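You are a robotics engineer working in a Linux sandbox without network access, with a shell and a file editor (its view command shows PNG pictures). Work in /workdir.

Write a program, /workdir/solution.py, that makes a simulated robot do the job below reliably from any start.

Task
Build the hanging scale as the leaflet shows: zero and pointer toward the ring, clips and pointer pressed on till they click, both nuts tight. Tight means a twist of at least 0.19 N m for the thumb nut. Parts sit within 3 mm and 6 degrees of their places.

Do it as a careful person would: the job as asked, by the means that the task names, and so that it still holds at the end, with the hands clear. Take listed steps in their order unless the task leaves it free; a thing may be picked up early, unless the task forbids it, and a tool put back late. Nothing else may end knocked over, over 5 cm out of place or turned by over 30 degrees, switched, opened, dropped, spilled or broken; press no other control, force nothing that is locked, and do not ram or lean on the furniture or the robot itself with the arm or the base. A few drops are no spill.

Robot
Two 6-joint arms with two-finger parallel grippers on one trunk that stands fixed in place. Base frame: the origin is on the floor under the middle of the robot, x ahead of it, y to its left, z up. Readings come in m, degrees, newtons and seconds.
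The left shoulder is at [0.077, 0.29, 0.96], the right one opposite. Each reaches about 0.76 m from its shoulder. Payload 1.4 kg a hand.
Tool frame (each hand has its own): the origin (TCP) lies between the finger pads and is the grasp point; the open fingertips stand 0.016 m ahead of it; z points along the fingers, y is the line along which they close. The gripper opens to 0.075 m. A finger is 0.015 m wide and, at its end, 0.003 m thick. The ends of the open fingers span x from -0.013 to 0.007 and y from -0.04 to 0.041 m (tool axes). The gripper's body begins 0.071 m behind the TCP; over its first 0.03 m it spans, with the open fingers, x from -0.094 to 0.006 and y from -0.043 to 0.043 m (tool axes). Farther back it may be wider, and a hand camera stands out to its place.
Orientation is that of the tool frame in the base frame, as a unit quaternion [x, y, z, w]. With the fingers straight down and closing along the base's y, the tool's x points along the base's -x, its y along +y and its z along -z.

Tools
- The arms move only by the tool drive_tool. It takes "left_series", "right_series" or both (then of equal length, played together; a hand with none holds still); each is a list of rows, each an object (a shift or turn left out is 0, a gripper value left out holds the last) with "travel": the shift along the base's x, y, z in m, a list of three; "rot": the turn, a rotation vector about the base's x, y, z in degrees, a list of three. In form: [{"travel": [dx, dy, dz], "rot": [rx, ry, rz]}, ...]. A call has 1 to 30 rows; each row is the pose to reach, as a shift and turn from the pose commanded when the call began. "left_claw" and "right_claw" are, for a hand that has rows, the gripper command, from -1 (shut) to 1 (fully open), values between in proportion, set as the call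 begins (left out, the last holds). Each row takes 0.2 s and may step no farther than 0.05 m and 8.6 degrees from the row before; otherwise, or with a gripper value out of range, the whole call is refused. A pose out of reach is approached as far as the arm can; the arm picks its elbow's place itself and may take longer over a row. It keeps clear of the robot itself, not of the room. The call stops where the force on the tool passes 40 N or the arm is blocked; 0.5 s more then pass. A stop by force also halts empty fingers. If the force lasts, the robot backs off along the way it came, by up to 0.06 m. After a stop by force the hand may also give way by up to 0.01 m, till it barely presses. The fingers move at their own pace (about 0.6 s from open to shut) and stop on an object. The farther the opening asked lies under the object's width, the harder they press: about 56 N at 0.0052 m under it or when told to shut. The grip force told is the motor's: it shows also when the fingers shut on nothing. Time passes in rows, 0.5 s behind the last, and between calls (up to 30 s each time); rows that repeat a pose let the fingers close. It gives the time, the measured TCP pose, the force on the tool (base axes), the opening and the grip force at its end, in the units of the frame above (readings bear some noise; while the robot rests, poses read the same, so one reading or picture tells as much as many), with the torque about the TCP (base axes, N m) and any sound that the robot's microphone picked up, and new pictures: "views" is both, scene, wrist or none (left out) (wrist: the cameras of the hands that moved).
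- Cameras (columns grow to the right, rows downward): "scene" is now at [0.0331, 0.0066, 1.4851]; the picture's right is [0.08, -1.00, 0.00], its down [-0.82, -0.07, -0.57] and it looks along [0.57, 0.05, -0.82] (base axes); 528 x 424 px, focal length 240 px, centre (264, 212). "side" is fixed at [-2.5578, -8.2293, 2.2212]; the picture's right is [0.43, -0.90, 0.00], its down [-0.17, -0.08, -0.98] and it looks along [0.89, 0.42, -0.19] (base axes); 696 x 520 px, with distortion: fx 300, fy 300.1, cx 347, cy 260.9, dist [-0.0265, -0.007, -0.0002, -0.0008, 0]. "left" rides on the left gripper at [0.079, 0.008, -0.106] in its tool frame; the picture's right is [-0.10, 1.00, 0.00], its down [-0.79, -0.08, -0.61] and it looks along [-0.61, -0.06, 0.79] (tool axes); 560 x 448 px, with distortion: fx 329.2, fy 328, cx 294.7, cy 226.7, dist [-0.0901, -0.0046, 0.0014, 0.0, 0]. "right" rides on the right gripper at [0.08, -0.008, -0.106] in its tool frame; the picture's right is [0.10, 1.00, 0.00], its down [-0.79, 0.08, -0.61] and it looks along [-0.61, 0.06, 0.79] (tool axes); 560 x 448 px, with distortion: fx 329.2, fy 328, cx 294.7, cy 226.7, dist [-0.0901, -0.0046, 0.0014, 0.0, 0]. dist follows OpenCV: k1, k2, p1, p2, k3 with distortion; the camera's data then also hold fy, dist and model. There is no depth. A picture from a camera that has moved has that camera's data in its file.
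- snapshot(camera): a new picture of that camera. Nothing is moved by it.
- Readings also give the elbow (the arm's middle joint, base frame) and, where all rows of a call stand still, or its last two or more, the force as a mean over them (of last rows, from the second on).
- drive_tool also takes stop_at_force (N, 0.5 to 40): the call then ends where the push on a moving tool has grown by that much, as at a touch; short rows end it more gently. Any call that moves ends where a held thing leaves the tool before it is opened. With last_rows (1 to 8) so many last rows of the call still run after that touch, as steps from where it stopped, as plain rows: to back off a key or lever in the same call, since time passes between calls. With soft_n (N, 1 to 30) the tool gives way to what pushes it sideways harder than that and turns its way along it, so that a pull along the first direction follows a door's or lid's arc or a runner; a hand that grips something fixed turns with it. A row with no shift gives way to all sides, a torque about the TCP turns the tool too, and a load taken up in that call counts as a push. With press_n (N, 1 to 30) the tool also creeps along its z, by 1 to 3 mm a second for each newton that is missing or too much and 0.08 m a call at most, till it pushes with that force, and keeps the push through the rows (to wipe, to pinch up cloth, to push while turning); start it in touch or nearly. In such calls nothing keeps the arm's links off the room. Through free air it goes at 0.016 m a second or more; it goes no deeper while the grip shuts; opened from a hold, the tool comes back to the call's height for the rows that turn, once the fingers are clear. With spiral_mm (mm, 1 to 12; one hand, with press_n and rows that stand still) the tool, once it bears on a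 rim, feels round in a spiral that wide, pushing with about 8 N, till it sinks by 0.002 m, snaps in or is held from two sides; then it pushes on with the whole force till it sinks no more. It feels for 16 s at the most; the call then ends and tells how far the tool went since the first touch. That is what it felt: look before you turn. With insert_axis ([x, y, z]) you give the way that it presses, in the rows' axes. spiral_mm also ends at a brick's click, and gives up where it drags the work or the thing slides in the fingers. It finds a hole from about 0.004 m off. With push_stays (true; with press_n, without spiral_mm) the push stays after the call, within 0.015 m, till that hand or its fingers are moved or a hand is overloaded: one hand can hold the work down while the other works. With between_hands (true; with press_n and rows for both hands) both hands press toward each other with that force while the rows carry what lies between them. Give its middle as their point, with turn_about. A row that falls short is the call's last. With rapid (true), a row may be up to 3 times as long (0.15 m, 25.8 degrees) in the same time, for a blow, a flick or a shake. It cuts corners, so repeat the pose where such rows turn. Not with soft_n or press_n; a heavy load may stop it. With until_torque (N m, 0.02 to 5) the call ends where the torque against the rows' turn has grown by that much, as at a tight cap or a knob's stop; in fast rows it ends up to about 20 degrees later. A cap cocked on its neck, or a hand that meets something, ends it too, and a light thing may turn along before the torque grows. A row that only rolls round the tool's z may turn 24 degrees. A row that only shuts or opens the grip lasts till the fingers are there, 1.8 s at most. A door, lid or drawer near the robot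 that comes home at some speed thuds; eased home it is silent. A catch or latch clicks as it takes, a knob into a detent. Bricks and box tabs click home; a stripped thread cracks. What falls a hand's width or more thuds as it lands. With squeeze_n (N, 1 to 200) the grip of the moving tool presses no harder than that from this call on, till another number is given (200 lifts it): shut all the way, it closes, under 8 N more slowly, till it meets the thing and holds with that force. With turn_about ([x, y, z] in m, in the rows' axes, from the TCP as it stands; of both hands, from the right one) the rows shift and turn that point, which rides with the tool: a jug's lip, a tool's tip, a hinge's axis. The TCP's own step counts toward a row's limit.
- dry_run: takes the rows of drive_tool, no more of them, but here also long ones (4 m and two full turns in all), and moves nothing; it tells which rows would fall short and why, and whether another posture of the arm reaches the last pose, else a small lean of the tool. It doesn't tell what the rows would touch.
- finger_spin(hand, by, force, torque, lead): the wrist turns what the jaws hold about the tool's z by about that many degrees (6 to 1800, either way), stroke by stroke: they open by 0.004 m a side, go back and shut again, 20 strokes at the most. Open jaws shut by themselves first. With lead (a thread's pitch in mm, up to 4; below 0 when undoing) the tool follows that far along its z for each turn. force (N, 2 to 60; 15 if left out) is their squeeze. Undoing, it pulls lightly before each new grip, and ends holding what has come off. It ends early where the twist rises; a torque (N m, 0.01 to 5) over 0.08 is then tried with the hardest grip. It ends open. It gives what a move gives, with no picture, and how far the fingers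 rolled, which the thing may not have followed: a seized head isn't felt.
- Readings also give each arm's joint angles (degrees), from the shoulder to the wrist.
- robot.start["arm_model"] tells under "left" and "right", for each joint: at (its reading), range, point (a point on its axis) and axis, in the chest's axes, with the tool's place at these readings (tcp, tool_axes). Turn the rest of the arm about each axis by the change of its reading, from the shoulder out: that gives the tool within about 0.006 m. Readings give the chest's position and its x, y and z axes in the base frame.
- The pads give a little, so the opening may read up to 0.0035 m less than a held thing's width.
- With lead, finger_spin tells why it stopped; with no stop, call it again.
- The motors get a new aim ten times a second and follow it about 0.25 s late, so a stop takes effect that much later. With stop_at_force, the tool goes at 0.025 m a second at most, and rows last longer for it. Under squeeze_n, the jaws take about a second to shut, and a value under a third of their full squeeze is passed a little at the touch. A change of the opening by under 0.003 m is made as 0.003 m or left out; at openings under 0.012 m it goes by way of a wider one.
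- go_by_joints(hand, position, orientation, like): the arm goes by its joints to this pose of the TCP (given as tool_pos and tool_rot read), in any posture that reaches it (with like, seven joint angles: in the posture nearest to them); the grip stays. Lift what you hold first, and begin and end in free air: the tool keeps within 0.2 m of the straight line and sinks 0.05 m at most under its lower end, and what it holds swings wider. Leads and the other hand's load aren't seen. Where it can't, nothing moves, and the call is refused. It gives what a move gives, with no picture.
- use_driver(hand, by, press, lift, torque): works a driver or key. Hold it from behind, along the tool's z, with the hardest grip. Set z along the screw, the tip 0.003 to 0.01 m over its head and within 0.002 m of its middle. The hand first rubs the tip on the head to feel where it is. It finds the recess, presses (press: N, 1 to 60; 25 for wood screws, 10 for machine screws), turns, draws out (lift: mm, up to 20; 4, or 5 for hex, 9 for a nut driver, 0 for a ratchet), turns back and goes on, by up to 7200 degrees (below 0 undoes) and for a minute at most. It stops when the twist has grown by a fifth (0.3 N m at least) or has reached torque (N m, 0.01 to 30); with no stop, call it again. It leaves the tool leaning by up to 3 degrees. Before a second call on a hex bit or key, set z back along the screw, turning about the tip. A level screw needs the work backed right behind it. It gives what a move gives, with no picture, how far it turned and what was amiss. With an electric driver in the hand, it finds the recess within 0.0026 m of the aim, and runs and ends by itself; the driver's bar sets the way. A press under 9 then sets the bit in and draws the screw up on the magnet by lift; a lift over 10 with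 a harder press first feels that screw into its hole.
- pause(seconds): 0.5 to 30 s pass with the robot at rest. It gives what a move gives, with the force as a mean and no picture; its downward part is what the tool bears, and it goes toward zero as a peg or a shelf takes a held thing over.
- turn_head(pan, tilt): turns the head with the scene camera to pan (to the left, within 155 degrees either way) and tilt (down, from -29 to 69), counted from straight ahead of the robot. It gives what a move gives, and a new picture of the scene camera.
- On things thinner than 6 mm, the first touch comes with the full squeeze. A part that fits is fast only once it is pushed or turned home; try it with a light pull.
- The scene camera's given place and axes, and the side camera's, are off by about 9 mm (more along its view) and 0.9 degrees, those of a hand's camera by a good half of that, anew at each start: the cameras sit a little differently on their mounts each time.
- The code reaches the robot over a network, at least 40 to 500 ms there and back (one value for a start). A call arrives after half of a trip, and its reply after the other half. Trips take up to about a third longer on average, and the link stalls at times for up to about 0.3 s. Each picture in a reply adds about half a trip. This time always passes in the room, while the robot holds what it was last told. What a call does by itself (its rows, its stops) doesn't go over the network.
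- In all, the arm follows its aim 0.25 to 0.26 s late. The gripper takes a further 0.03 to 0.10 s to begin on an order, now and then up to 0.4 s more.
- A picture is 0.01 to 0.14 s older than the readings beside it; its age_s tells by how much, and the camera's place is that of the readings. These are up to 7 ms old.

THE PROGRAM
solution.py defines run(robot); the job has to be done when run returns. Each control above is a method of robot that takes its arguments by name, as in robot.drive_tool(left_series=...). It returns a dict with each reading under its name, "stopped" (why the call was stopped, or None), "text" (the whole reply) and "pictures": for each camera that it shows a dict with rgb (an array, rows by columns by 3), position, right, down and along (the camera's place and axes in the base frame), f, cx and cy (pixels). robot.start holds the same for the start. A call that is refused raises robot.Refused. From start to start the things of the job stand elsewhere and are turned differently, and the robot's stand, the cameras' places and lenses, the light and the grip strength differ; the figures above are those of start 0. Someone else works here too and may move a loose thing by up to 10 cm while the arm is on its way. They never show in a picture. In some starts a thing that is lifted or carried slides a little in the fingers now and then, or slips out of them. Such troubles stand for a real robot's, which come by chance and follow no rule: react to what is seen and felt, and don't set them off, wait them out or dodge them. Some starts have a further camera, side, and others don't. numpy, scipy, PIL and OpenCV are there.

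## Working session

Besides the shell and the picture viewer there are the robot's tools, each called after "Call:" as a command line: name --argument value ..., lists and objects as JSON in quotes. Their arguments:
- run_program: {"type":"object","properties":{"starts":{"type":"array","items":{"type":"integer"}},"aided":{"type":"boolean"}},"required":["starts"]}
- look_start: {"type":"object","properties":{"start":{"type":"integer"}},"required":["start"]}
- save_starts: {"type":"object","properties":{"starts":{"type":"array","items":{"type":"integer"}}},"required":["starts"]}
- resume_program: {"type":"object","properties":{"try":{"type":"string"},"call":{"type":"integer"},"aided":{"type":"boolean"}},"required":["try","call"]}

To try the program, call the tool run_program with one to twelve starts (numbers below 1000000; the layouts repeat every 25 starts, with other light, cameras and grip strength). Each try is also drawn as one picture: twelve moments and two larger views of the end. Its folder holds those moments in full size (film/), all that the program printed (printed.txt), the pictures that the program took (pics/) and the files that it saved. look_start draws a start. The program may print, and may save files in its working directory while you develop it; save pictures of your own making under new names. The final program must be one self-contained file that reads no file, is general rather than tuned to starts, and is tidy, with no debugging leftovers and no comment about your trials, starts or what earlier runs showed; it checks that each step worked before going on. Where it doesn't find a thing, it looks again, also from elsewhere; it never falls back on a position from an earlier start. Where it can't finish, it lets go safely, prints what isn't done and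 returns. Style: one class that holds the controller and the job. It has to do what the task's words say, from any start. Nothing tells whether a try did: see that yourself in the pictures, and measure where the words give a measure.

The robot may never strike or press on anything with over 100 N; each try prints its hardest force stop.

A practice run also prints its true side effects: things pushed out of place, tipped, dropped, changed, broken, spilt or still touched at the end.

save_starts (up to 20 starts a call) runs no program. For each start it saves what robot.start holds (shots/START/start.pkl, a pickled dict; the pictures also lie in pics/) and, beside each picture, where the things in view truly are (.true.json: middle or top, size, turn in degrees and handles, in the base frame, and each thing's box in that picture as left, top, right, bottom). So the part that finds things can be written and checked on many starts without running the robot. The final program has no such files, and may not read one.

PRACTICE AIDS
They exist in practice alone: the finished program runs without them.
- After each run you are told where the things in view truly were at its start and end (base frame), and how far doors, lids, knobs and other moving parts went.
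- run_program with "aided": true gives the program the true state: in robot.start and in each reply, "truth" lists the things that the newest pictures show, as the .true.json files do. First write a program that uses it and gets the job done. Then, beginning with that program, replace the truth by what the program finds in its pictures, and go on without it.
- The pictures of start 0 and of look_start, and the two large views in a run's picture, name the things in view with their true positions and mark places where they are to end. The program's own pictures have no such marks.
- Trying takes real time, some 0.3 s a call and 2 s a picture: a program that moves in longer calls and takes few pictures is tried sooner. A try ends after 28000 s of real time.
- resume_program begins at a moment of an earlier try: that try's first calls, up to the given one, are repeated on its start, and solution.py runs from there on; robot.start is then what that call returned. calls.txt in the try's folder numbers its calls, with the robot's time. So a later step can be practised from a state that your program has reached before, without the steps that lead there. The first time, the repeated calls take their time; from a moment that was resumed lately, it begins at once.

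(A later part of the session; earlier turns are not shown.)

```bash
cd /workdir && cat src/p2.py && sed -n 1,75p src/p4.py
```

```text
# ---------------------------------------------------------------- the parts (mm; z up from their foot, y to the ring)

def crossbar():
    return [box(-41, 41, -5, 5, 0, 6, 'steel'), box(-9, 9, -9, 9, 0, 6.5, 'steel'), hole(0, 0, 6.5, 3.2),
            tube(-34, 0, 6, 15.5, 2, 'steel'), tube(34, 0, 6, 15.5, 2, 'steel')]


def both_sides(make):
    return make(-1) + make(1)


SHAPES = {
    'case': [tube(0, 0, 0, 4.1, 85.3, 'blue'), tube(0, 0, 4.1, 23.2, 2.1, 'steel'),
             tube(0, 0, 4.1, 45.8, 85.3, 'blue', 81.7, (-84.5, 85.4)), tube(0, 0, 4.1, 45.8, 85.3, 'blue', 81.7, (94.6, 264.5)),
             tube(0, 52, 4.1, 16.2, 2.5, 'steel'), tube(0, -48, 4.1, 16.2, 2.5, 'steel')] + both_sides(lambda k: [
                 box(k * 84, k * 118, -12.3, 12.3, 39.6, 45.2, 'blue'), tube(k * 106, 0, 45.2, 64.4, 2.9, 'steel'),
                 tube(k * 58, 0, 4.1, 22, 5.7, 'steel'), tube(k * 58, 0, 22, 34.4, 2.9, 'steel'),
                 tube(k * 53.9, 53.9, 4.1, 41.8, 3.3, 'blue'), tube(k * 53.9, -53.9, 4.1, 41.8, 3.3, 'blue')]),
    'hook bar': crossbar() + [box(-4, 4, -52, 0, 0, 6, 'steel'), box(9.8, 16, 0, 69, 0, 6, 'steel'), box(8, 9.9, 9, 69, 0, 6, 'steel', False),
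                              tube(0, -74, 1.2, 4.4, 17.4, 'steel', 11.7, (-135, 90))],
    'hanger': crossbar() + [box(-4, 4, 0, 51, 0, 6, 'steel'), tube(0, 68.1, 1, 6, 18.8, 'steel', 12)],
    'spring': [tube(0, 6.5, -33.7, 33.7, 6.55, 'black', lying=True)] + both_sides(
        lambda k: [tube(0, k * 50, 6.3, 6.5, 6.1, 'black', 4)]),
    'pinion': [tube(0, 0, 0, 8.5, 7.7, 'brass'), tube(0, 0, 8.5, 52.3, 5.7, 'brass'), tube(0, 0, 52.3, 58.5, 2.6, 'brass')],
    'bridge': [box(-68, 68, -10, 10, 0, 5.5, 'zinc'), hole(0, 0, 5.5, 6.26), hole(-58, 0, 5.5, 3.1), hole(58, 0, 5.5, 3.1)],
    'clip': [tube(0, 0, 1, 10, 7.8, 'black'), tube(0, 0, 10, 11.8, 6.5, 'black'), tube(0, 0, 0, 1, 7.2, 'black'), hole(0, 0, 0, 3)],
    'dial': [tube(0, 0, 0, 2, 80.5, 'paper'), tube(0, 0, 1.98, 2.02, 78, 'red', 75.3), tube(0, 0, 2, 10.4, 13.5, 'black', 6.8),
             prism([(0, 61.5), (6.2, 76), (-6.2, 76)], 1.98, 2.02, 'red')],
    'pointer': [tube(0, 0, 0, 11.3, 7.8, 'red'), prism([(-3.6, 6), (3.6, 6), (0.8, 67), (-0.8, 67)], 0, 1.7, 'red'),
                prism([(-3.7, -6), (3.7, -6), (6.1, -24.9), (-6.1, -24.9)], 0, 1.7, 'red')],
    'cover': [tube(0, 0, 0, 26.4, 86.3, 'blue', 78), tube(0, 0, 26.4, 30, 83.3, 'blue', 76.8), tube(0, 0, 27.4, 27.5, 76.8, 'glass')]
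    + both_sides(lambda k: [box(k * 84, k * 119, -12.2, 12.2, 0, 9.6, 'blue'), hole(k * 106, 0, 9.6, 3.35)]),
    'nut': [tube(0, 0, 0.6, 21.8, 5.7, 'brass'), tube(0, 0, 21.8, 32.2, 12.55, 'brass'), tube(0, 0, 32.2, 33, 11.7, 'brass'),
            hole(0, 0, 0, 3.3)],
    'cradle': [box(-129, 129, -80, 80, 0, 18, 'wood')] + both_sides(lambda k: [
        tube(k * x, j * y, 18, z, 6, 'wood') for j in (-1, 1) for x, y, z in ((65, 65, 41), (101, 19, 62))]),
    'board': [box(-130, 130, -55, 55, 0, 8, 'wood'), box(-4, 4, 8, 48, 8, 17, 'wood'), box(-89, -81, 8, 48, 8, 17, 'wood'),
              tube(50, -27, 8, 18, 2, 'steel'), tube(105, -27, 8, 18, 2, 'steel')],
}
SITE = [tube(0, 0, 0, 50, 105, 'blue'), box(-135, 135, -25, 25, 0, 70, 'blue'), box(-25, 25, -150, 150, 0, 20, 'blue')]
POINTS = {kind: corners(solids) for kind, solids in SHAPES.items()}
MIDDLE = {kind: (p.min(0) + p.max(0)) / 2 for kind, p in POINTS.items()}
KIT = {'board': 1, 'pinion': 1, 'cover': 1, 'dial': 1, 'hook bar': 1, 'hanger': 1, 'bridge': 1, 'spring': 2, 'pointer': 1,
       'nut': 2, 'clip': 2}
CRADLE, RIM = 18 * MM, 76 * MM  # the heights of the cradle, and of the cover's rim in the case
PEG = np.array([105, 27, 8]) * MM  # where the pinion stands on the board
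ROUND = {'pinion': (0, 90), 'clip': (0, 180, 90), 'nut': (0, 180, 90, 71.5)}  # with the tilts at which they come to rest
CLICKING = ('clip', 'pointer')
SMALL = ('clip', 'nut')  # these fit between the fingers however they lie
BULKY = ('board', 'dial', 'cover')  # these seldom show whole in a close view
PLAYING = ('hook bar', 'hanger', 'spring', 'dial', 'pointer')  # these have play in their seats
TWO_WAYS = ('spring', 'bridge', 'cover')

# Where each part sits in the case.
SEATS = {kind: [frame(np.array(p) * MM) for p in places] for kind, places in {
    'hook bar': [(0, -48, 4)], 'hanger': [(0, 52, 4)], 'spring': [(-34, 2, 6), (34, 2, 6)],
    'pinion': [(0, 0, 4)], 'bridge': [(0, 0, 22)], 'clip': [(-58, 0, 28), (58, 0, 28)], 'dial': [(0, 0, 42)],
    'pointer': [(0, 0, 58)], 'cover': [(0, 0, 46)], 'nut': [(-106, 0, 61.3), (106, 0, 61.3)]}.items()}
# The heights in the case at which a part's foot meets what it goes over.
GATES = {'hook bar': [17.5], 'hanger': [17.5], 'spring': [15], 'pinion': [24], 'bridge': [57, 35.5], 'clip': [35.5],
         'dial': [57], 'pointer': [64], 'nut': [66]}
ORDER = [(kind, i) for kind, seats in SEATS.items() for i in range(len(seats))]

# Where each part can be pinched: x, y, z, heading of the closing line, width, reach of the tips past that point, cost.
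BAR = [(x, 0, 3.5, 90, 10, 2.5, abs(x) / 24) for x in (-27, -23, 23, 27)]
PINCHES = {
    'case': [(83.5 * np.cos(a * DEG), 83.5 * np.sin(a * DEG), 37, a, 3.7, 12, 0)
             for q in range(0, 360, 90) for a in (q + 22, q + 29, q + 62, q + 72)],
    'hook bar': BAR + [(12.4, y, 3.5, 0, 7.5, 2.5, np.hypot(y, 12) / 20) for y in (18, 26, 40, 58)]
    + [(0, -y, 3.5, 0, 8, 2.5, y / 20) for y in (18, 23, 45)],
    'hanger': BAR + [(0, y, 3.5, 0, 8, 2.5, y / 20) for y in (18, 42)],
    'spring': [(0, y, 6.5, 0, 13, 4.5, abs(y) / 20) for y in (-22, 0, 22)],
    'pinion': [(0, 0, 42, 0, 11.4, 9, 0), (0, 0, 40, 0, 11.4, 4, 1)],
    'bridge': [(x, 0, 3.2, 90, 20, 2.2, abs(x) / 25) for x in (-50, -20, 0, 20, 50)],
    'clip': [(0, 0, 5.6, 0, 15.2, 4, 0), (0, 0, 6.7, 0, 15.2, 2.5, 0.5), (0, 0, 4.5, 0, 15.2, 2.5, 0.7)],
    'dial': [(0, 0, 6.8, a, 26, 3.3, 1.5 * (abs(a - 90) > 45)) for a in np.arange(22.5, 180, 45)],
    'pointer': [(0, 0, 6.8, a, 15.6, 3.6, abs(a) / 90) for a in range(-90, 90, 15)],
    'cover': [(x, 0, 5, 90, 24.4, 4, 3 * (abs(x) > 105)) for x in (-108, -102, 102, 108)],
    'nut': [(0, 0, 27, 0, 25.4, 6, 0), (0, 0, 25.5, 0, 25.4, 3, 3)],
}
# Where else a fingertip can press on a part to draw it nearer.
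HANDLES = {kind: [(r * np.cos(a), r * np.sin(a), 0) for a in np.radians(np.arange(0, 360, 20))] for kind, r in (('dial', 62), ('cover', 64))}
EYES = np.array([(0, 50, 0), (0, -50, 0)]) * MM  # a spring rolls under a fingertip, unless that presses an eye flat


def middle(kind, T):
    return carry(T, MIDDLE[kind])


def rim_by(seat):
    """The place on the cover's rim that is next to a nut's seat."""
    return frame((-0.026 * np.sign(seat[0, 3]), 0, RIM - seat[2, 3])) @ seat


def close_range(kind):
    """The distance from which a part shows well."""
    return 0.19 + 0.45 * np.ptp(POINTS[kind], axis=0).max()


def flesh(solids):
    """Points that fill solids, some 7 mm apart."""
    p = np.vstack([(b + u * (b[:, None] - b)).reshape(-1, 3) for s in solids for b in s['blocks']
                   for u in np.linspace(0, 0.5, 2 + int(np.ptp(b, axis=0).max() / 0.016))])
    return p[np.unique(np.rint(p / 0.007), axis=0, return_index=True)[1]]


FLESH = {kind: flesh(SHAPES[kind]) for kind in PINCHES}


def footprint(kind, T):
    """Points that cover a part as seen from above."""
    p = carry(T, FLESH[kind])[:, :2]
    return p[np.unique(np.rint(p / 0.007), axis=0, return_index=True)[1]]


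def trailed(kind, T, handle, step):
    """The pose of a part after a point of it is drawn along the bench by a short step."""
    p = carry(T, FLESH[kind]) - handle
    angle = -np.cross(p.mean(0), step)[2] / (p[:, :2] ** 2).sum(1).mean() * (0.25 if kind == 'spring' else 1)
    return frame(handle + step) @ turn('z', np.degrees(angle)) @ frame(-handle) @ T


def propped(kind, T, ground):
    """The pose in which a part would lean on what lies under it."""
    p = carry(T, FLESH[kind])
    arms, lack = np.c_[np.ones(len(p)), (p - p.mean(0))[:, :2]], ground[cells(p[:, :2])] - p[:, 2]
    rise, dx, dy = linprog((1, 0, 0), -arms, -lack, bounds=[(-1, 1), (-0.6, 0.6), (-0.6, 0.6)]).x
    lean = np.array([dy, -dx, 0]) @ T[:3, :3] * (1, kind != 'spring', 0)
    return frame(p.mean(0) + rise * UP, T[:3, :3]) @ twist(np.r_[0, 0, 0, lean]) @ frame(-FLESH[kind].mean(0))


def alike(kind, T):
    """The poses of a part that can't be told from T. A round part on its side has its x axis level."""
    if kind in TWO_WAYS:
        return T @ turn('z', [0, 180])
    if kind not in ROUND:
        return T[None]
    if abs(T[2, 2]) > 0.94:
        return T @ turn('z', np.arange(0, 360, 15))
    return T @ turn('z', np.degrees(np.arctan2(-T[2, 0], T[2, 1])) + np.array([0, 180]))


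def tilted(kind, T, tilt):
    """A round part, turned about its middle till its axis is so many degrees from upright."""
    axis = unit(T[:3, 2] * (1, 1, 0) + (1e-9, 0, 0)) * np.sin(tilt * DEG) + UP * np.cos(tilt * DEG)
    return frame(middle(kind, T), Rot.align_vectors([axis], [T[:3, 2]])[0].as_matrix() @ T[:3, :3]) @ frame(-MIDDLE[kind])


def rests(kind, step):
    """The ways a part can lie on a level top, with its middle over the origin; headings go by so many degrees."""
    turns = turn('z', np.arange(0, 180 if kind in TWO_WAYS + ('case', 'board') else 360, step))
    if kind in ROUND:
        turns = np.vstack([turns[:None if tilt % 180 else 1] @ turn('x', tilt) for tilt in ROUND[kind]])
    poses = turns @ frame(-MIDDLE[kind])
    poses[:, 2, 3] -= (poses[:, 2, :3] @ POINTS[kind].T).min(1) + poses[:, 2, 3]
    return poses


# ---------------------------------------------------------------- finding parts by their colour and outline

HUES = {'bench': (0, 0), 'blue': (-0.19, 0.59), 'grey': (0.33, 0.22), 'wood': (0.68, -0.15), 'brass': (0.72, -0.9), 'red': (1.4, 0.1)}
GREYS = {'black': (-9, 0.1), 'steel': (-9, 0.9), 'zinc': (0.1, 9), 'paper': (0.2, 9)}  # brightness beside the bench's
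DULL = ('black', 'steel', 'zinc', 'wood')


def coloured(view, material):
    """The pixels of a view that may be of a material. Colours are judged against the green of the bench."""
    if 'hue' not in view:
        L = np.log(cv2.GaussianBlur(view['rgb'].astype(np.float32), (0, 0), 0.8) + 6)
        green = L[(L[..., 1] - L[..., 0] > 0.17) & (L[..., 1] - L[..., 2] > 0.03)]
        L -= np.median(green, 0) if len(green) > 2000 else np.median(L) + np.array([0.1, 0.45, 0.25])
        chroma, light = L[..., ::2] - L[..., 1:2], L.mean(2)
        apart = np.array([length(chroma - np.float32(h)) for h in HUES.values()])
        apart[0] = 2 * apart[0] + (light < -0.9)
        view.update(hue=np.uint8(apart.argmin(0)), light=np.int8(30 * light.clip(-4, 4)))
    low, high = 30 * np.array(GREYS.get(material, (-9, 9)))
    return (view['hue'] == list(HUES).index('grey' if material in GREYS else material)) & (view['light'] > low) & (view['light'] < high)


def stencil(view, kind, T):
    """A part's outline, to score a picture by: positive on its main colour, negative just around. Also its corner's pixel."""
    blocks = [(b, 1 + (s['material'] != SHAPES[kind][0]['material'])) for s in SHAPES[kind] for b in s['blocks']]
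    uv = project(view, carry(T, POINTS[kind])).clip(-200, 800)
    corner = uv.min(0).astype(int) - 8
    mask, outlines = np.zeros((uv.max(0) - corner).astype(int)[::-1] + 9, np.uint8), np.int32(np.rint((uv - corner) * 8))
    for (block, value), end in zip(blocks, np.cumsum([len(b) for b, _ in blocks])):
        cv2.fillConvexPoly(mask, cv2.convexHull(outlines[end - len(block):end]), value, shift=3)
    main, around = mask == 1, (cv2.dilate(mask, disc(6)) > 0) & (cv2.dilate(mask, disc(1)) == 0)
    return np.float32(main / max(main.sum(), 1) - around / around.sum()) / 2, corner


def match(view, signs, kind, T, reach):
    """How well a part's outline matches the signs (+1: its colour, -1: another) within reach px; and the pixel of its middle."""
    weights, corner = stencil(view, kind, T)
    size = np.array(weights.shape[::-1]) + 2 * reach
    window = cv2.warpAffine(signs, np.c_[np.eye(2), reach - corner], tuple(size), flags=cv2.INTER_NEAREST)
    _, score, _, at = cv2.minMaxLoc(cv2.matchTemplate(window, weights, cv2.TM_CCORR))
    if kind in BULKY:
        score /= max(np.abs(weights * window[at[1]:, at[0]:][:len(weights), :weights.shape[1]]).sum(), 0.7)
    return score, project(view, carry(T, MIDDLE[kind])) + at - reach


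def find_zero(view, T):
    """A dial's pose with its y axis on the red zero mark; None if that doesn't show."""
    a = np.radians(np.arange(360))
    p = carry(T, np.stack([np.c_[-r * np.sin(a), r * np.cos(a), 0 * a + 0.002] for r in (0.067, 0.069, 0.071)]))
    rgb = np.log(sample(view['rgb'], project(view, p)) + 6.0)
    red = np.where(inside(view, p), 2 * rgb[..., 0] - rgb[..., 1] - rgb[..., 2], 0).min(0)
    red = sum(np.roll(red, k) for k in range(-2, 3)) / 5
    return T @ turn('z', red.argmax()) if red.max() > max(np.percentile(red, 90), 0) + 0.5 else None


def find_ears(view, T):
    """A cover's pose with its x axis on the ears; None if neither shows."""
    points = np.array([(k * x, j * y, 8) for k in (1, -1) for j in (1, -1) for x in (94, 100, 112, 116) for y in (7, 10, 16, 19)]) * MM
    turns, eye = turn('z', np.arange(-90, 90, 0.5)), inv(T)[:3, 3]
    local = np.array([carry(spin, points) for spin in turns])
    rays = local + (eye - local) * np.reshape((7, 14, 22), (3, 1, 1, 1)) * MM / max(eye[2] - 8 * MM, 0.025)
    p, unhidden = carry(T, local), (length(rays[..., :2]) > 88 * MM).all(0)
    blue = sample(np.float32(coloured(view, 'blue')), project(view, p)) - 0.5
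    score = (blue * inside(view, p) * unhidden) @ np.sign(0.013 - np.abs(points[:, 1]))
    return T @ turns[cv2.GaussianBlur(score, (0, 0), 3).argmax()] if score.max() > 7 else None


def find_mouth(view, T):
    """A clip's pose, turned over if the end that shows has a hole and should not, or the other way round."""
    facing, a = T[:3, 2] @ unit(T[:3, 3]), np.radians(np.arange(0, 360, 20))
    rings = np.stack([np.c_[r * np.cos(a), r * np.sin(a), 0 * a + 11.8 * (facing < 0)] for r in (1.2, 5.2)]) * MM
    inner, outer = np.median(sample(view['rgb'], project(view, carry(T, rings))).mean(2), 1) + 3
    agrees = inner < 0.8 * outer if facing > 0 else inner > 0.65 * outer
    return T if agrees or abs(facing) < 0.4 else T @ frame(2 * MIDDLE['clip']) @ turn('x', 180)


HEADINGS = {'dial': find_zero, 'cover': find_ears, 'clip': find_mouth}

# ---------------------------------------------------------------- the robot and its job

SIGHT = np.array([-np.sin(19 * DEG), 0, np.cos(19 * DEG)])  # from a hand's camera, clear of the fingertips
LOOKS = np.array([turn('z', way) @ turn('y', -pitch) @ DOWN @ turn('z', roll)
                  for way in range(-90, 91, 15) for pitch in range(-20, 51, 10) for roll in (-50, -25, 0, 25, 50)])
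PRODS = np.array([turn('z', way) @ turn('y', -pitch) @ DOWN @ turn('z', roll) for way in range(-45, 46, 15)
                  for pitch in (0, 15, 30, 40, 44, 47, 50, 53, 56, 60) for roll in range(-90, 91, 15)])
STIFFNESS = np.array([255, 255, 255, 14, 14, 10])  # of the joints, in N m a radian
JOINT_DOUBT = np.array([0.6, 0.6, 0.6, 3.5, 2, 3]) * DEG
CHAIN = np.eye(6) + np.pad(np.tril(np.ones((3, 3)), -1), (1, 2))  # a link's pitch takes in the errors of those before it
AHEAD = frame((0.33, 0, 0.05)) @ DOWN  # from an arm's root: about here its readings tell the tool's place best
SHUT, SPARE = 4 * MM, 11 * MM  # the opening for looking, and how much wider than a part the fingers come down
GAZE = unit(np.array([-0.079, 0, 0.116]))  # from a hand's camera to its fingertips
GRIP, WIDE = 19 * MM, 44 * MM  # how high over a nut's seat the fingertips turn it, and their opening between strokes
SPINS = frame(GRIP * UP) @ turn('z', np.arange(0, -360, -7.5)) @ DOWN @ frame(-TIP)  # tool poses on a nut, clockwise
STROKES = (16, 12, 8, 6)  # how many of them a stroke may go through
PITCH, THREAD = 1 * MM, 5.8 * MM
TWISTS = (0.2, 0.32, 0.26, 0.21)  # N m that end a fast stroke, then slow ones; the fingers may slip sooner. A nut needs 0.19
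SKEW = {'hook bar': 1.3, 'hanger': 1.3, 'dial': 2.5, 'pointer': 2.5}  # degrees past which a part is turned true again
ASKEW = 25 * DEG  # a part that is turned farther than this from what was planned is planned for anew
DEPTH = 4 * MM  # how far a held part may lie behind or before where its size in the picture puts it
SAG = 4 * DEG  # a cover that droops farther than this is not held firmly
PROBES = np.mgrid[-16:17, -16:17, :1].reshape(3, -1).T * MM / 4  # where a pin may be, from where it was seen
STOPOVER, CLEARING = 4, 3  # the costs of putting a part down on the way, and of moving one out of the way
CHART = MAP_CORNER + CELL * np.stack(np.meshgrid(*[np.arange(1.5, n, 4) for n in MAP_SIZE], indexing='ij'), -1)


class Mishap(Exception):
    """A step went wrong in a way that another try may mend."""


class ScaleBuilder:
    def __init__(self, robot):
        self.robot, self.now, self.heard = robot, robot.start, ''
        self.given_root, self.root, self.given_mount, self.mount, self.finger_fit, self.offsets = {}, {}, {}, {}, {}, {}
        for hand in HANDS:
            joints = robot.start['arm_model'][hand]['point']
            self.root[hand] = self.given_root[hand] = np.array([*joints[0][:2], joints[1][2]]) + robot.start['chest position']
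            self.mount[hand] = self.given_mount[hand] = inv(self.read(hand)) @ make_view(robot.start['pictures'][hand])['read']
            self.offsets[hand] = np.zeros(6)
        self.bench = 0.74  # a bench's usual height, till it is measured
        self.things, self.marks, self.sightings, self.views, self.site, self.kept = [], [], [], [], None, 0
        self.edge, self.tall = np.float32(CHART[[0, 0, -1, -1], [0, -1, -1, 0]]), np.zeros(MAP_SIZE, bool)
        self.top, self.unseen = np.ones((2, *CHART.shape[:2]), bool)
        self.counts = {material: np.zeros(CHART.shape[:2]) for material in ('bench', 'wood', 'paper')}
        self.grasps, self.seats = {kind: make_grasps(kind) for kind in PINCHES}, {}

    # ------------------------------------------------------------ where things are

    def read(self, hand):
        return frame(self.now[hand + '_tool_pos'], Rot.from_quat(self.now[hand + '_tool_rot']).as_matrix())

    def opening(self, hand):
        return self.now[hand + '_grip_width']

    def angles(self, hand, reading):
        return arm_angles(self.given_root[hand], reading)[0]

    def corrected(self, hand, reading):
        return arm_pose(self.root[hand], self.angles(hand, reading) + self.offsets[hand])

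    def as_read(self, hand, T):
        return arm_pose(self.given_root[hand], arm_angles(self.root[hand], T)[0] - self.offsets[hand])

    def tool(self, hand):
        return self.corrected(hand, self.read(hand))

    def add(self, kind, T):
        self.things.append(dict(kind=kind, T=T, hand=None, hold=None, seat=None, misses=0, drawn=[], felt=False))
        return self.things[-1]

    def all(self, kind):
        return [thing for thing in self.things if thing['kind'] == kind]
```

```bash
cd /workdir && sed -n 76,330p src/p4.py; grep -n "def doubt" -A14 src/p1.py; cat hs.py; cat bt.py
```

```text
    @property
    def case(self):
        return self.all('case')[0]

    def loose(self):
        return [thing for thing in self.things if thing['kind'] in SEATS and thing['seat'] is None]

    def forget(self, thing):
        self.things = [t for t in self.things if t is not thing]

    def pose(self, thing):
        if thing['hand']:
            return self.tool(thing['hand']) @ thing['hold']
        return thing['T'] if thing['seat'] is None else self.pose(self.case) @ thing['seat']

    def carried(self, thing):
        return thing['hand'] or thing['seat'] is not None and self.case['hand']

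    def terrain(self, without=(), caution=1):
        """The heights of all that stands on the bench; with caution, also of what may stand there."""
        standing = [t for t in self.things if not self.carried(t)
                    and not any(t is w or w['kind'] == 'case' and t['seat'] is not None for w in without)]
        unknown = max([0] + [POINTS[kind][:, 2].max() + 0.008 for kind, n in KIT.items() if len(self.all(kind)) < n])
        H = height_map([(SHAPES[t['kind']], self.pose(t)) for t in standing], self.bench + caution * unknown)
        H[self.tall] = self.bench + caution * 0.25
        return H

    # ------------------------------------------------------------ moving

    def call(self, name, **arguments):
        self.now = getattr(self.robot, name)(**arguments)
        self.heard += ''.join(line for line in self.now['text'].splitlines() if line.startswith('heard'))
        return self.now

    def strain(self, hand, T):
        """How awkward tool poses are for an arm; inf where it can't take them."""
        q, stretch = arm_angles(self.root[hand], T)
        way, upper, fore, pitch, swing, roll = np.moveaxis(np.degrees(q - self.offsets[hand]), -1, 0)
        wrist, roll = np.abs(fore - pitch - 13.8), np.abs(roll)
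        can = (stretch < 0.513) & (upper - fore > 14) & (upper - fore < 145) & (wrist < 85) & (roll < 115)
        ahead = (T[..., 0, :3] @ BULK.T).min(-1) + T[..., 0, 3]  # of the robot's own body
        can &= (np.abs(swing) < 75) & (np.abs(way) < 95) & (ahead > 0.183)
        excess = (stretch - 0.45) / 0.04, (roll - 95) / 18, (wrist - 72) / 12, (0.25 - stretch) / 0.05, (0.205 - ahead) / 0.015
        cost = sum(np.maximum(x, 0) ** 2 for x in excess)
        return np.where(can, cost, np.inf)

    def within_reach(self, hand, T):
        """Poses changed as far as the ranges of the elbow and the wrist need."""
        q = arm_angles(self.root[hand], T)[0]
        lack = np.maximum(14 * DEG - (q[..., 1] - q[..., 2]), 0) / 2
        q[..., 1] += lack
        q[..., 2] -= lack
        wrist = (q - self.offsets[hand]) @ (0, 0, 1, -1, 0, 0) - 13.8 * DEG
        q[..., 3] += wrist - wrist.clip(-87 * DEG, 87 * DEG)
        return arm_pose(self.root[hand], q)

    def drive(self, hand, path, opening=None, skips=0, **options):
        """Leads the tool through true poses, and past so many that the arm can't take. Tells whether nothing stopped it."""
        goals = [self.read(hand)]
        for goal in self.as_read(hand, np.array(path)):
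            x = gap(goals[-1], goal)
            goals.extend([goal] if length(x[:3]) < 0.049 and length(x[3:]) < 8.5 * DEG else self.straight(goals[-1], goal))
        if opening is not None:
            options[hand + '_claw'] = float(np.clip(opening / 0.0375 - 1, -1, 1))
        for i in range(1, len(goals), 30):
            steps = gap(goals[i - 1], np.array(goals[i:i + 30]))
            rows = [dict(travel=s[:3].tolist(), rot=np.degrees(s[3:]).tolist()) for s in steps]
            if self.call('drive_tool', **{hand + '_series': rows}, **options)['stopped']:
                return False
            short = re.search(r'as far as the arm can: row (\d+)', self.now['text'])
            if short:
                rest = np.array(goals[i + int(short[1]):])
                return not skips or not len(rest) or self.drive(hand, self.corrected(hand, rest), None, skips - 1, **options)
        return True

    def bear(self, hand, path, point, force):
        """Leads the tool along a path while a point of it pushes with a force. The soft joints get the lead that this takes."""
        q = arm_angles(self.root[hand], np.array([path[0]] * 6 + list(path) + [path[-1]] * 4))[0]
        places = (arm_pose(self.root[hand], q[:, None] + 1e-4 * np.c_[np.zeros(6), CHAIN].T) @ np.r_[point, 1])[..., :3]
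        lead = (places[:, 1:] - places[:, :1]) / 1e-4 @ force / STIFFNESS @ CHAIN.T
        share = np.r_[np.arange(1, 7) / 6, np.ones(len(path)), np.arange(3, -1, -1) / 4]
        self.drive(hand, arm_pose(self.root[hand], q + share[:, None] * lead))

    def straight(self, start, goal, step=0.025):
        x = gap(start, goal)
        n = int(max(length(x[:3]) / step, length(x[3:]) / (5 * DEG))) + 1
        x = np.outer(np.arange(1, n + 1) / n, x)
        return frame(start[:3, 3] + x[:, :3], Rot.from_rotvec(x[:, 3:]).as_matrix() @ start[:3, :3])

    def swing(self, hand, start, goal, step):
        """A path on which all joints turn evenly."""
        a, b = arm_angles(self.root[hand], np.array([start, goal]))[0]
        fine = arm_pose(self.root[hand], np.linspace(a, b, 41))
        x = gap(fine[:-1], fine[1:])
        rows = np.r_[0, np.cumsum(np.maximum(length(x[:, :3]) / step, length(x[:, 3:]) / (6.5 * DEG)))]
        u = np.interp(np.linspace(0, rows[-1], int(rows[-1]) + 2), rows, np.linspace(0, 1, 41))
        return arm_pose(self.root[hand], a + u[:, None] * (b - a))

    def slide_to(self, hand, goal, step=0.025, **options):
        return self.drive(hand, self.within_reach(hand, self.straight(self.tool(hand), goal, step)), **options)

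    def settle(self, hand, goal, close=0.5 * MM, tries=4):
        """Goes straight to a pose, and corrects till the readings agree."""
        for _ in range(tries):
            x = gap(self.tool(hand), goal)
            if length(x[:2]) < close and abs(x[2]) < 1.5 * close and length(x[3:]) < close / 0.06:
                break
            if not self.slide_to(hand, goal):
                raise Mishap('the hand met something, or lost its load')

    def load(self, hand):
        """Points of what a hand carries, in its tool's frame; lowered by as much as they may droop."""
        tool = self.tool(hand)
        loads = [carry(self.pose(t), FLESH[t['kind']]) for t in self.things if self.carried(t) == hand]
        return [carry(inv(tool), p - np.outer(0.1 * length(p[:, :2] - tool[:2, 3]), UP)) for p in loads]

    def travel(self, hand, goal, opening=None):
        """Goes to a pose through free air: up as far as needed, over, and down."""
        H, start, load = cv2.dilate(self.terrain(), disc(8)), self.tool(hand), self.load(hand)
        points = np.vstack([gripper_points(w) for w in {self.opening(hand), opening or self.opening(hand)}] + load)
        step = 0.022 if load else 0.035
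        for level in min(start[2, 3], goal[2, 3]) + np.arange(0, 0.2, 0.012):
            a, b = [raised(T, max(0, level - T[2, 3])) for T in (start, goal)]
            over = self.swing(hand, *self.within_reach(hand, np.array([a, b])), step)
            if clearance(H, self.swing(hand, over[0], over[-1], 0.008), points).min() > 0.014:
                break
        up = self.straight(start, a, step) if a[2, 3] > start[2, 3] + MM else over[:0]
        down = [b, *self.straight(b, goal, step)] if b[2, 3] > goal[2, 3] + MM else []
        if not self.drive(hand, self.within_reach(hand, np.array([*up, *over, *down, goal])), opening, 5):
            self.slide_to(hand, raised(self.tool(hand), 0.03))
            raise Mishap('the arm met something on its way, or lost its load')

    def park(self, hand, lift=0):
        side = np.sign(self.root[hand][1])
        rest = frame(self.root[hand] + (0.17, side * 0.13, lift)) @ turn('z', side * 35) @ DOWN
        if length(gap(self.tool(hand), rest)[:3]) > 0.025:
            self.travel(hand, rest)

    def make_way(self, hand):
        self.park(HANDS[1 - HANDS.index(hand)])

    # ------------------------------------------------------------ looking

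    def look(self, hand):
        """A view from a hand's camera, or from the head's if there is no hand."""
        view = make_view(self.robot.snapshot(camera=hand or 'scene')['pictures'][hand or 'scene'])
        view.update(hand=hand)
        if hand:
            view.update(fingers=finger_solids(hand, self.opening(hand)), reading=view['read'] @ inv(self.given_mount[hand]))
        return view

    def camera(self, view):
        return self.corrected(view['hand'], view['reading']) @ self.mount[view['hand']] if view['hand'] else view['read']

    def scenery(self, view, without=()):
        """All that a view may show, as solids with their poses in the camera's frame. The fingers come first."""
        to_camera = inv(self.camera(view))
        scene = [(view['fingers'], inv(self.mount[view['hand']]))] if view['hand'] else []
        return scene + [(SHAPES[t['kind']], to_camera @ self.pose(t)) for t in self.things if not any(t is w for w in without)]

    def see(self, view, thing, errors, search=0, guess=None, near=None):
        """Fits a thing, or what is near a point of it, to a view; errors is what doubt() takes. Finds a pose in the base frame."""
        kind, C, T = thing['kind'], self.camera(view), self.pose(thing) if guess is None else guess
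        seated = [t for t in self.things if t['seat'] is not None] if kind == 'case' else []
        solids = SHAPES[kind] + [s for t in seated for s in moved(SHAPES[t['kind']], t['seat'])]
        others = self.scenery(view, [thing] + seated)
        if near is not None:
            others.append(([s for s in solids if length(s['centre'] - near) > 0.035], inv(C) @ T))
            solids = [s for s in solids if length(s['centre'] - near) <= 0.035]
        found = fit(view, solids, inv(C) @ T, doubt(T, *errors), others, (8, 5, 3, 2) if search > 10 else (4, 3, 2), search)
        headed = HEADINGS[kind](view, found['T']) if kind == 'clip' or kind in HEADINGS and errors[3] >= 2 else None
        if headed is not None and headed is not found['T']:
            turned = fit(view, solids, headed, doubt(T, 1, errors[1] / 2, errors[2] / 2, 2), others, (4, 3, 2))
            found = found if kind == 'cover' and turned['share'] < found['share'] - 0.02 else turned
        return dict(found, seen=found['T'], T=C @ found['T'], headed=headed is not None)

    def better(self, view, thing, found, guesses, errors, search, margin):
        """The best of the fits from these guesses, if it beats the one found before by a margin; else that one."""
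        return max([found] + [self.see(view, thing, errors, search, guess) for guess in guesses],
                   key=lambda f: f['share'] + margin * (f is found))

    def vantages(self, hand, target, distance):
        """Tool poses from which a hand's camera sees a point, and their costs."""
        tools = self.facing(hand, target) @ LOOKS
        tools[:, :3, 3] = target - tools[:, :3, :3] @ (self.mount[hand][:3, 3] + distance * SIGHT)
        cost = self.strain(hand, tools) + 6 * (1 + (tools[:, :3, :3] @ SIGHT)[:, 2])
        tools, cost = tools[np.isfinite(cost)], cost[np.isfinite(cost)]
        free = clearance(cv2.dilate(self.terrain(), disc(12)), tools, gripper_points(SHUT)) > 0.02
        return tools[free], cost[free]

    def look_at(self, hand, target, distance, unlike=(), novelty=1.5):
        """A view of a point with shut fingers, from a posture unlike those of the given views; None if there is none."""
        tools, cost = self.vantages(hand, np.array(target), distance)
        if not len(tools):
            return None
        earlier = [self.angles(hand, view['reading']) for view in unlike if view['hand'] == hand]
        if earlier:
            q = arm_angles(self.root[hand], tools)[0]
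            cost = cost - novelty * length((q[:, None] - earlier) * (2, 2, 2, 2, 2, 1)).min(1)
        self.make_way(hand)
        self.travel(hand, tools[cost.argmin()], SHUT)
        return self.look(hand)

    # ------------------------------------------------------------ learning the errors of the arms and cameras

    def find_fingers(self, view):
        """Tells from the open fingers how a hand's camera truly sits."""
        hand = view['hand']
        given = self.given_mount[hand]
        A = np.kron(np.eye(2), given[:3, :3])
        A[:3, 3:] = np.cross(given[:3, 3], given[:3, :3].T).T
        spread = A @ np.diag(np.square([0.004, 0.004, 0.005, 0.006, 0.006, 0.006])) @ A.T
        found = max((fit(view, view['fingers'], inv(given), spread, (), (10, 6, 4, 3, 2), 40, frame(UP * z) @ inv(given))
                     for z in (-0.008, 0, 0.008)), key=lambda found: found['share'])
        if found['share'] > 0.65:
            self.finger_fit[hand], self.mount[hand] = found, inv(found['T'])
        return hand in self.finger_fit

    def mark_case(self, height):
        """Begins to use the case, where it stands this high over the bench, as a mark to measure the arms by."""
        self.marks.append(dict(height=height, place=np.r_[self.case['T'][:2, 3], heading(self.case['T']) * DEG]))

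    def note_case(self, view, found):
        noise = 4 * found['cov'] + doubt(found['T'], 0.8, 0.8, 0.2, 0.2)
        self.sightings.append(dict(hand=view['hand'], q=self.angles(view['hand'], view['reading']), seen=found['seen'],
                                   weight=np.linalg.inv(np.linalg.cholesky(noise)), mark=len(self.marks) - 1))

    def calibrate(self):
        """Finds the errors of the arms and cameras, the bench's height and the marks that agree with all sightings."""
        side, mark, q, seen, weight = [np.array([HANDS.index(s[k]) if k == 'hand' else s[k] for s in self.sightings])
                                       for k in ('hand', 'mark', 'q', 'seen', 'weight')]
        given, places = np.array([self.given_root[h] for h in HANDS]), np.array([m['place'] for m in self.marks])
        fingers = np.array([self.finger_fit[h]['T'] for h in HANDS])
        slack = np.array([np.linalg.cholesky(2 * self.finger_fit[h]['cov']) for h in HANDS])
        heights, ahead = np.array([m['height'] for m in self.marks]), arm_angles(np.zeros(3), AHEAD)[0]

        def unpack(x):
            arms, place = x[:30].reshape(2, 15), places + x[31:].reshape(-1, 3) * (0.01, 0.01, 0.05)
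            offsets, bench = (arms[:, :6] * JOINT_DOUBT) @ CHAIN.T, self.bench + 0.01 * x[30]
            roots = given + AHEAD[:3, 3] - arm_pose(np.zeros(3), ahead + offsets)[:, :3, 3] + 3 * MM * arms[:, 6:9]
            mounts = inv(fingers @ twist((slack @ arms[:, 9:, None])[..., 0]))
            marks = frame(np.c_[place[:, :2], bench + heights]) @ turn('z', np.degrees(place[:, 2]))
            return offsets, roots, mounts, bench, place, marks

        def misses(x):
            offsets, roots, mounts, _, _, marks = unpack(x)
            miss = untwist(inv(arm_pose(roots[side], q + offsets[side]) @ mounts[side] @ seen) @ marks[mark])
            miss = (weight @ miss[..., None])[..., 0]
            return np.r_[(miss / (1 + (miss ** 2).mean(1, keepdims=True) / 3) ** 0.4).ravel(), x[:30], x[30:] / 10]

        *arms, self.bench, place, marks = unpack(least_squares(misses, np.zeros(31 + places.size), max_nfev=25).x)
        self.offsets, self.root, self.mount = [dict(zip(HANDS, x)) for x in arms]
        self.case['T'] = marks[-1]
        for m, p in zip(self.marks, place):
            m['place'] = p
68:def doubt(T, shift, rise, lean, spin):
69-    """The covariance, in a body's own axes, of errors (mm and degrees) sideways, upward, in tilt and in heading."""
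70-    R = np.kron(np.eye(2), T[:3, :3])
71-    return R.T @ np.diag(np.square([shift * MM, shift * MM, rise * MM, lean * DEG, lean * DEG, spin * DEG])) @ R
72-
73-
74-# ---------------------------------------------------------------- solids
75-
76-COLOURS = {'blue': (45, 95, 160), 'steel': (120, 118, 118), 'black': (42, 42, 46), 'void': (8, 8, 8), 'brass': (175, 130, 30),
77-           'zinc': (205, 205, 210), 'paper': (225, 215, 205), 'red': (200, 25, 25), 'wood': (120, 75, 40),
78-           'bench': (75, 125, 90), 'hand': (45, 43, 43), 'glass': (105, 120, 105)}
79-MATERIALS = list(COLOURS)
80-ALBEDO = np.array(list(COLOURS.values()), float)
81-
82-
# harness: state of a stored shot
exec(open('/workdir/ov.py').read().split("if __name__")[0])
class Off(ScaleBuilder):
    def camera(s,v): return v['camera']
_S={}
def shots(run):
    if run not in _S:
        d=glob.glob(f'/workdir/runs/{run}*')[0]; S=pickle.load(open(d+'/shots.pkl','rb'))
        fs=[f for f in glob.glob(d+'/pics/*.png') if not os.path.basename(f).startswith('000')]; fs.sort(key=lambda f:int(os.path.basename(f).split('_')[0]))
        for i,m in enumerate(S): m['file']=fs[len(fs)-len(S)+i] if len(fs)>=len(S) else fs[i] if i<len(fs) else None
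        _S[run]=S
    return _S[run]
def state(m):
    f=m['file']; j=json.load(open(f[:-4]+'.json')); j['rgb']=cv2.imread(f)[...,::-1]; v=make_view(j); v.update(m); v['fingers']=finger_solids(m['hand'],m['opening'])
    s=blank(Off); s.mount={v['hand']:v['mount']}; s.things=[]; s.bench=.74; C=[T for k,T,h,se in m['poses'] if k=='case'][0]
    for k,T,h,se in m['poses']:
        if h:
            F=[(sh,i,P) for i,(kk,P,sh) in enumerate(m['fits']) if kk==k]; T=max(F)[2] if F else T
        t=s.add(k,T); t['held']=h
        if se: t['seat']=inv(C)@T
    return s,v
def true_yaw(m):
    for t in m['truth'] or []:
        if t['name']=='scale case': return t['yaw']
    for t in m['truth'] or []:
        if t['name']=='scale dial' and abs(t['centre'][2]-.787)<.002: return t['yaw']
import pickle,glob,numpy as np,sys
kind,name={'b':('bridge','bearing bridge'),'p':('pointer','scale pointer')}[sys.argv[1]]
for d in sorted(glob.glob('runs/06[3-7]_*')+glob.glob('runs/07[03]_*')):
    S=pickle.load(open(d+'/shots.pkl','rb')); out=[]
    for a,m in zip(S,S[1:]):
        h=[T for k,T,hd,se in m['poses'] if k==kind and hd]; p=[T for k,T,hd,se in a['poses'] if k==kind and not hd]
        if h and p and m['tag']=='take':
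            t=[t for t in m['truth'] or [] if t['name']==name]; t0=[t for t in a['truth'] or [] if t['name']==name]
            T=h[0]; out.append('#%d est roll %.0f pitch %.0f, true %s->%s'%(m['n'],np.degrees(np.arcsin(T[2,1])),np.degrees(np.arcsin(T[2,0])),t0[0]['tilt'] if t0 else '?',t[0]['tilt'] if t else '?'))
    print(d[5:],'L%d'%(int(d[-3:])%25),' | '.join(out))
```

```bash
cd /workdir && cat src/dbg.py | head -130; cat pk.py; sed -n 1,20p ov.py
```

```text
import pickle, time, traceback, os
np.set_printoptions(precision=1, suppress=True, linewidth=220)
LOG = open('log.txt', 'w')
def log(*a): print(*a, file=LOG, flush=True)
NAMES={'scale case':'case','ring hanger':'hanger','hook bar':'hook bar','coil spring':'spring','brass pinion':'pinion','bearing bridge':'bridge','push clip':'clip','thumb nut':'nut','scale pointer':'pointer','scale dial':'dial','glazed cover':'cover'}
MID={'case':(0,0,33),'hanger':(0,40.5,8),'hook bar':(0,-11.5,8.5),'spring':(0,0,6.5),'pinion':(0,0,30),'bridge':(0,0,3),'clip':(0,0,6),'nut':(0,0,16.5),'pointer':(0,21,6),'dial':(0,0,5.5),'cover':(0,0,15)}
def true_pose(t): return frame(t['centre'])@turn('z',t['yaw'])@frame(-np.array(MID[NAMES[t['name']]])*MM)
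def mmdeg(x): return x*np.r_[[1e3]*3,[1/DEG]*3]
def brief(T): return '%s h%.1f t%.1f'%(T[:3,3]*1e3,heading(T),np.degrees(np.arccos(np.clip(T[2,2],-1,1))))
class Counter:
    def __init__(c,robot,n): c.robot,c.n,c.start,c.last,c.Refused=robot,n,robot.start,None,robot.Refused
    def __getattr__(c,name):
        def f(**k):
            c.n+=1; c.last=getattr(c.robot,name)(**k); return c.last
        return f
class Dev(ScaleBuilder):
    tag=''; verbose=False; keep=True
    def __init__(s,robot,resume=None):
        s.shots=[]; s.t0=time.process_time()
        if resume:
            d=min((pickle.load(open(r,'rb')) for r in resume),key=lambda d:sum(length(np.subtract(d['state']['now'][h+'_tool_pos'],robot.start[h+'_tool_pos'])) for h in HANDS)); s.__dict__.update(d['state']); s.robot=Counter(robot,d['n'])
            if 'v2' not in d['state']:
                s.bench+=.0011; s.case['T']=raised(s.case['T'],.0011)
                for t in s.things:
                    if t['seat'] is not None: t['seat']=raised(t['seat'],-.0011)
            s.v2=1; s.heard=''; s.kept=0
            for t in s.things: t.setdefault('drawn',[]); t.setdefault('felt',False); t.setdefault('depth',0)
            s.grasps,s.seats,s.views={kind: make_grasps(kind) for kind in PINCHES},{},[]
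        else: super().__init__(Counter(robot,0)); s.v2=1
    def checkpoint(s,name):
        if not s.keep: return
        st={k:v for k,v in s.__dict__.items() if k not in('robot','grasps','seats','views','shots','t0','verbose','keep','route','fetch')}
        st['now']={k:v for k,v in s.now.items() if k!='pictures'}; st['counts']={k:v.astype(np.float32) for k,v in st['counts'].items()}
        pickle.dump(dict(state=st,n=s.robot.n),open('ck_%d.pkl'%s.robot.n,'wb')); log('CHECKPOINT',name,s.robot.n,'t=%.0f'%s.now['clock'])
    def look(s,hand):
        v=super().look(hand); v['n']=s.robot.n; tr=s.robot.last.get('truth')
        s.shots.append(dict(n=v['n'],hand=hand,opening=hand and s.opening(hand),truth=tr,tag=s.tag,camera=s.camera(v),mount=hand and s.mount[hand],reading=v.get('reading'),
                            poses=[(t['kind'],s.pose(t),t['hand'],t['seat'] is not None) for t in s.things],fits=[]))
        return v
    def see(s,view,thing,*a,**k):
        f=super().see(view,thing,*a,**k)
        if 'T' in thing:
            log('  see #%d'%view['n'],(view['hand'] or 'h')[0],thing['kind'],round(f['share'],2),f['count'],mmdeg(gap(s.pose(thing),f['T'])))
            if s.shots and s.shots[-1]['n']==view['n']: s.shots[-1]['fits'].append((thing['kind'],f['T'],f['share']))
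        return f
    def call(s,name,**k):
        r=super().call(name,**k)
        if r['stopped']: log('  STOP',s.robot.n,name,r['stopped'])
        if s.verbose or name!='drive_tool' or any(x in k for x in('press_n','stop_at_force','until_torque')):
            h=k.get('hand') or ('left' if 'left_series' in k else 'right')
            log('  call',s.robot.n,name,{a:b for a,b in k.items() if 'series' not in a and a!='insert_axis'},h[0],s.tool(h)[:3,3]*1e3,'F',np.array(r[h+'_ft_force']),'w %.1f'%(1e3*s.opening(h)),r[h+'_finger_force'],s.extra(r))
        elif s.extra(r): log('  note',s.robot.n,s.extra(r))
        return r
    def extra(s,r):
        keys=('stops so far','mean force','joints allow','clock','_tool_','_ft_force','_wrist_torque','_grip_width','_finger_force','_joint angles','_elbow','chest ','head pan')
        return ' | '.join(l for l in r['text'].split('\n') if l.strip() and not any(k in l.split(':')[0] for k in keys))[:400]
    def rel(s,kind,seat=None):
        tr=[t for t in (s.shots[-1]['truth'] or []) if t['name'] in NAMES]
        c=[true_pose(t) for t in tr if NAMES[t['name']]=='case']; p=[true_pose(t) for t in tr if NAMES[t['name']]==kind]
        if not c or not p: return 'n/a'
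        seat=SEATS[kind][0] if seat is None else seat
        x=min((mmdeg(gap(seat,inv(c[0])@T)) for T in p),key=lambda x:length(x[:3]))
        if kind in TWO_WAYS: x[5]=(x[5]+90)%180-90
        x[5]*=kind not in ROUND; return np.r_[x[[0,1,2,5]],min([t for t in tr if NAMES[t['name']]==kind],key=lambda t:length((inv(c[0])@true_pose(t))[:3,3]-seat[:3,3]))['tilt']]
    def add(s,kind,T):
        if T is not None: log('add',kind,brief(T@frame(MIDDLE[kind])),'#%d'%s.robot.n)
        return super().add(kind,T)
    def save(s): pickle.dump(s.shots,open('shots.pkl','wb'))
    def mem(s): import resource; return resource.getrusage(0).ru_maxrss//1024
say=print
def print(*a,**k): log(*a) if 'file' not in k else say(*a,**k)
def run(robot):
    s=Dev(robot,RESUME)
    try: experiment(s)
    except Exception as e: log(traceback.format_exc()); say('ERR',repr(e)[:200])
    say(len(s.shots),'views, clock',round(s.now['clock']),'calls',s.robot.n,'cpu',round(time.process_time()-s.t0),'MB',s.mem()); s.save()
def traced(name,show):
    def f(s,*a,**k):
        log('>',name,*show(s,*a,**k),'[call %d]'%s.robot.n); s.tag=name; t=time.process_time()
        r=getattr(ScaleBuilder,name)(s,*a,**k)
        if name=='route': log('<route %.1f'%r[0],r[1],r[2],'tilt %.0f'%slant(r[3]@s.grasps[a[0]['kind']]['tool'][r[2]],UP),'from',brief(r[3]),'to',None if r[4] is None else brief(r[4]),'cpu %.1f'%(time.process_time()-t))
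        elif name=='work_spot': log('<spot',brief(r))
        elif name=='lower': log('<left %.1f'%(r*1e3),'Fz',s.now[a[0]+'_ft_force'][2])
        elif name=='grip': log('<w %.1f'%(1e3*s.opening(a[0])))
        elif name in('take','fit_part','insert'): log('<',name,r)
        return r
    setattr(Dev,name,f)
for n in('seek','take','put','draw_near','route'): traced(n,lambda s,t,*a,**k:(t['kind'],))
for n in('work_spot','move_case','empty_hands','seek_case','draw_back'): traced(n,lambda s,*a,**k:())
def quiet(name,show):
    def f(s,*a,**k):
        r=getattr(ScaleBuilder,name)(s,*a,**k); log('  '+name,show(s,r,*a)); return r
    setattr(Dev,name,f)
quiet('lower',lambda s,r,h,*a:'left %.1f Fz %.1f'%(r*1e3,s.now[h+'_ft_force'][2]))
quiet('grip',lambda s,r,h,*a:'w %.1f'%(1e3*s.opening(h)))
for n in('fit_part','tighten'): traced(n,lambda s,*a,**k:a)
for n in('insert','straighten','gauge','cap'): traced(n,lambda s,t,*a,**k:(t['kind'],))
quiet('offset',lambda s,r,t,seat,*a:'#%d %s true %s'%(s.robot.n,mmdeg(r*1)@np.kron(np.eye(2),s.case['T'][:3,:3]),s.rel(t['kind'],seat)))
def _settle(s,hand,goal,*a,**k):
    n=s.robot.n; ScaleBuilder.settle(s,hand,goal,*a,**k)
    if s.tag=='insert' and s.loud: log('  settle',s.robot.n-n,mmdeg(gap(goal,s.tool(hand)))[:3]@s.case['T'][:3,:3])
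Dev.settle=_settle; Dev.loud=False

def _release(s,thing,seat,*a):
    try: r=ScaleBuilder.release(s,thing,seat,*a)
    finally: log('RELEASE',thing['kind'],'#%d'%s.robot.n,'est',None if thing['seat'] is None else mmdeg(gap(seat,thing['seat']))[[0,1,5]],'true',s.rel(thing['kind'],seat))
    return r
Dev.release=_release
def _persist(s,step,*a):
    try: ScaleBuilder.persist(s,step,*a)
    except Exception: log(traceback.format_exc()); raise
    s.checkpoint('%s %s'%(s.tag,a if len(a)!=1 else ''))
Dev.persist=_persist
def _survey(s): ScaleBuilder.survey(s); s.checkpoint('survey')
Dev.survey=_survey

def _bear(s,hand,path,point,force):
    ScaleBuilder.bear(s,hand,path,point,force); log('  bear',s.robot.n,force,'moved',mmdeg(gap(path[-1],s.tool(hand))),'F',np.array(s.now[hand+'_ft_force']),s.heard[-20:])
Dev.bear=_bear
def final(s):
    v=s.glance(middle('case',s.case['T']),0.33); s.park('left'); s.park('right')
    if v: log('FINAL',' | '.join('%s %s'%(k,s.rel(k,SEATS[k][i])) for k,i in ORDER))
# pk.py kind : pokes per insertion and aiming error at the first poke
import sys,re,glob
kind=sys.argv[1]
for f in sorted(glob.glob('runs/06[3-7]_*/log.txt')+glob.glob('runs/07*_*/log.txt')):
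    L=open(f).read().split('\n'); on=False; out=[]; 
    for l in L:
        if l.startswith('> insert '+kind): on=True; n=0; first=None; last=None; tilt=0
        elif on and 'offset #' in l:
            m=re.search(r'offset #\d+ \[(.*?)\] true \[(.*?)\]',l)
            if m: e=[float(x) for x in m[1].split()]; t=[float(x) for x in m[2].split()]; last=(e,t); tilt=max(tilt,t[4])
        elif on and "'press_n': 4" in l:
            n+=1
            if first is None and last: first=(round(last[1][0]-last[0][0],1),round(last[1][1]-last[0][1],1),round(last[1][2]-last[0][2],1))
        elif on and (l.startswith('< insert') or l.startswith('Trying')): on=False; out.append(f"{n}{'' if l[0]=='<' else 'X'} e{first} t{tilt:.0f}")
        elif l.startswith('Trying again: the '+kind+' does not click'): out.append('NOCLICK')
    if out: print(f[5:17],' | '.join(out))
# ov.py RUN cols size n[:kind[:half]] ...  -> v/a.png : pictures of a run with the fitted (yellow) and other (magenta..) outlines
import sys
exec(open('/workdir/off.py').read())
def shot(run,n):
    d=glob.glob(f'/workdir/runs/{run}*')[0]; S=pickle.load(open(d+'/shots.pkl','rb')); m=min(S,key=lambda x:abs(x['n']-n)); n=m['n']
    fs=sorted(glob.glob(d+'/pics/*.png')); fs=[f for f in fs if not os.path.basename(f).startswith('000')]
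    fs.sort(key=lambda f:int(os.path.basename(f).split('_')[0])); cand=[f for f in fs if int(os.path.basename(f).split('_')[0])==n]
    fs=[f for f in fs]; f=fs[len(fs)-len(S)+[x['n'] for x in S].index(n)] if len(fs)>=len(S) else fs[[x['n'] for x in S].index(n)]
    j=json.load(open(f[:-4]+'.json')); j['rgb']=cv2.imread(f)[...,::-1]; v=make_view(j); v.update(m); v['fingers']=finger_solids(m['hand'],m['opening']); return v
if __name__=='__main__':
    run,cols,size=sys.argv[1],int(sys.argv[2]),int(sys.argv[3]); ims=[]
    for a in sys.argv[4:]:
        a=a.split(':'); v=shot(run,int(a[0])); s=blank(); s.mount={v['hand']:v['mount']}
        best={}
        for k,T,sh in v['fits']:
            if sh>=best.get(k,(0,0))[1]-1e-9: best[k]=(T,sh)
        items=[(k,T) for k,(T,sh) in best.items()]
        if len(a)>1 and a[1]: items=[i for i in items if i[0]==a[1]]+[i for i in items if i[0]!=a[1]] if a[1]!='-' else []
        if 'case' in best and items:
            C=[T for k,T,h,se in v['poses'] if k=='case'][0]; items+=[(k,best['case'][0]@inv(C)@T) for k,T,h,se in v['poses'] if se]
```

```bash
cd /workdir && OMP_NUM_THREADS=1 python bt.py b | cut -c1-200 | awk '{ if ($0 ~ /roll -?([5-9]|[1-9][0-9])/ || $0 ~ /L21/) print }'
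```

```text
063_start146 L21 #370 est roll -0 pitch -0, true 0->1
064_start156 L6 #410 est roll -5 pitch 1, true 0->1
065_start171 L21 #352 est roll -0 pitch -0, true 0->0
066_start176 L1 #479 est roll 5 pitch 1, true 0->0
066_start182 L7 #421 est roll 1 pitch 1, true 0->0 | #443 est roll -1 pitch -1, true 0->0 | #463 est roll 5 pitch 1, true 0->1
066_start192 L17 #332 est roll -14 pitch 3, true 0->0 | #409 est roll 1 pitch -0, true 0->0
067_start196 L21 #363 est roll 0 pitch -0, true 0->0
070_start201 L1 #376 est roll 6 pitch 1, true 0->1 | #395 est roll 0 pitch -1, true 0->0
070_start208 L8 #311 est roll -8 pitch -0, true 0->0
073_start218 L18 #387 est roll -19 pitch 3, true 0->1 | #487 est roll -0 pitch 1, true 0->0
073_start221 L21 #336 est roll -0 pitch -0, true 0->1
073_start222 L22 #420 est roll -11 pitch 2, true 0->1
```

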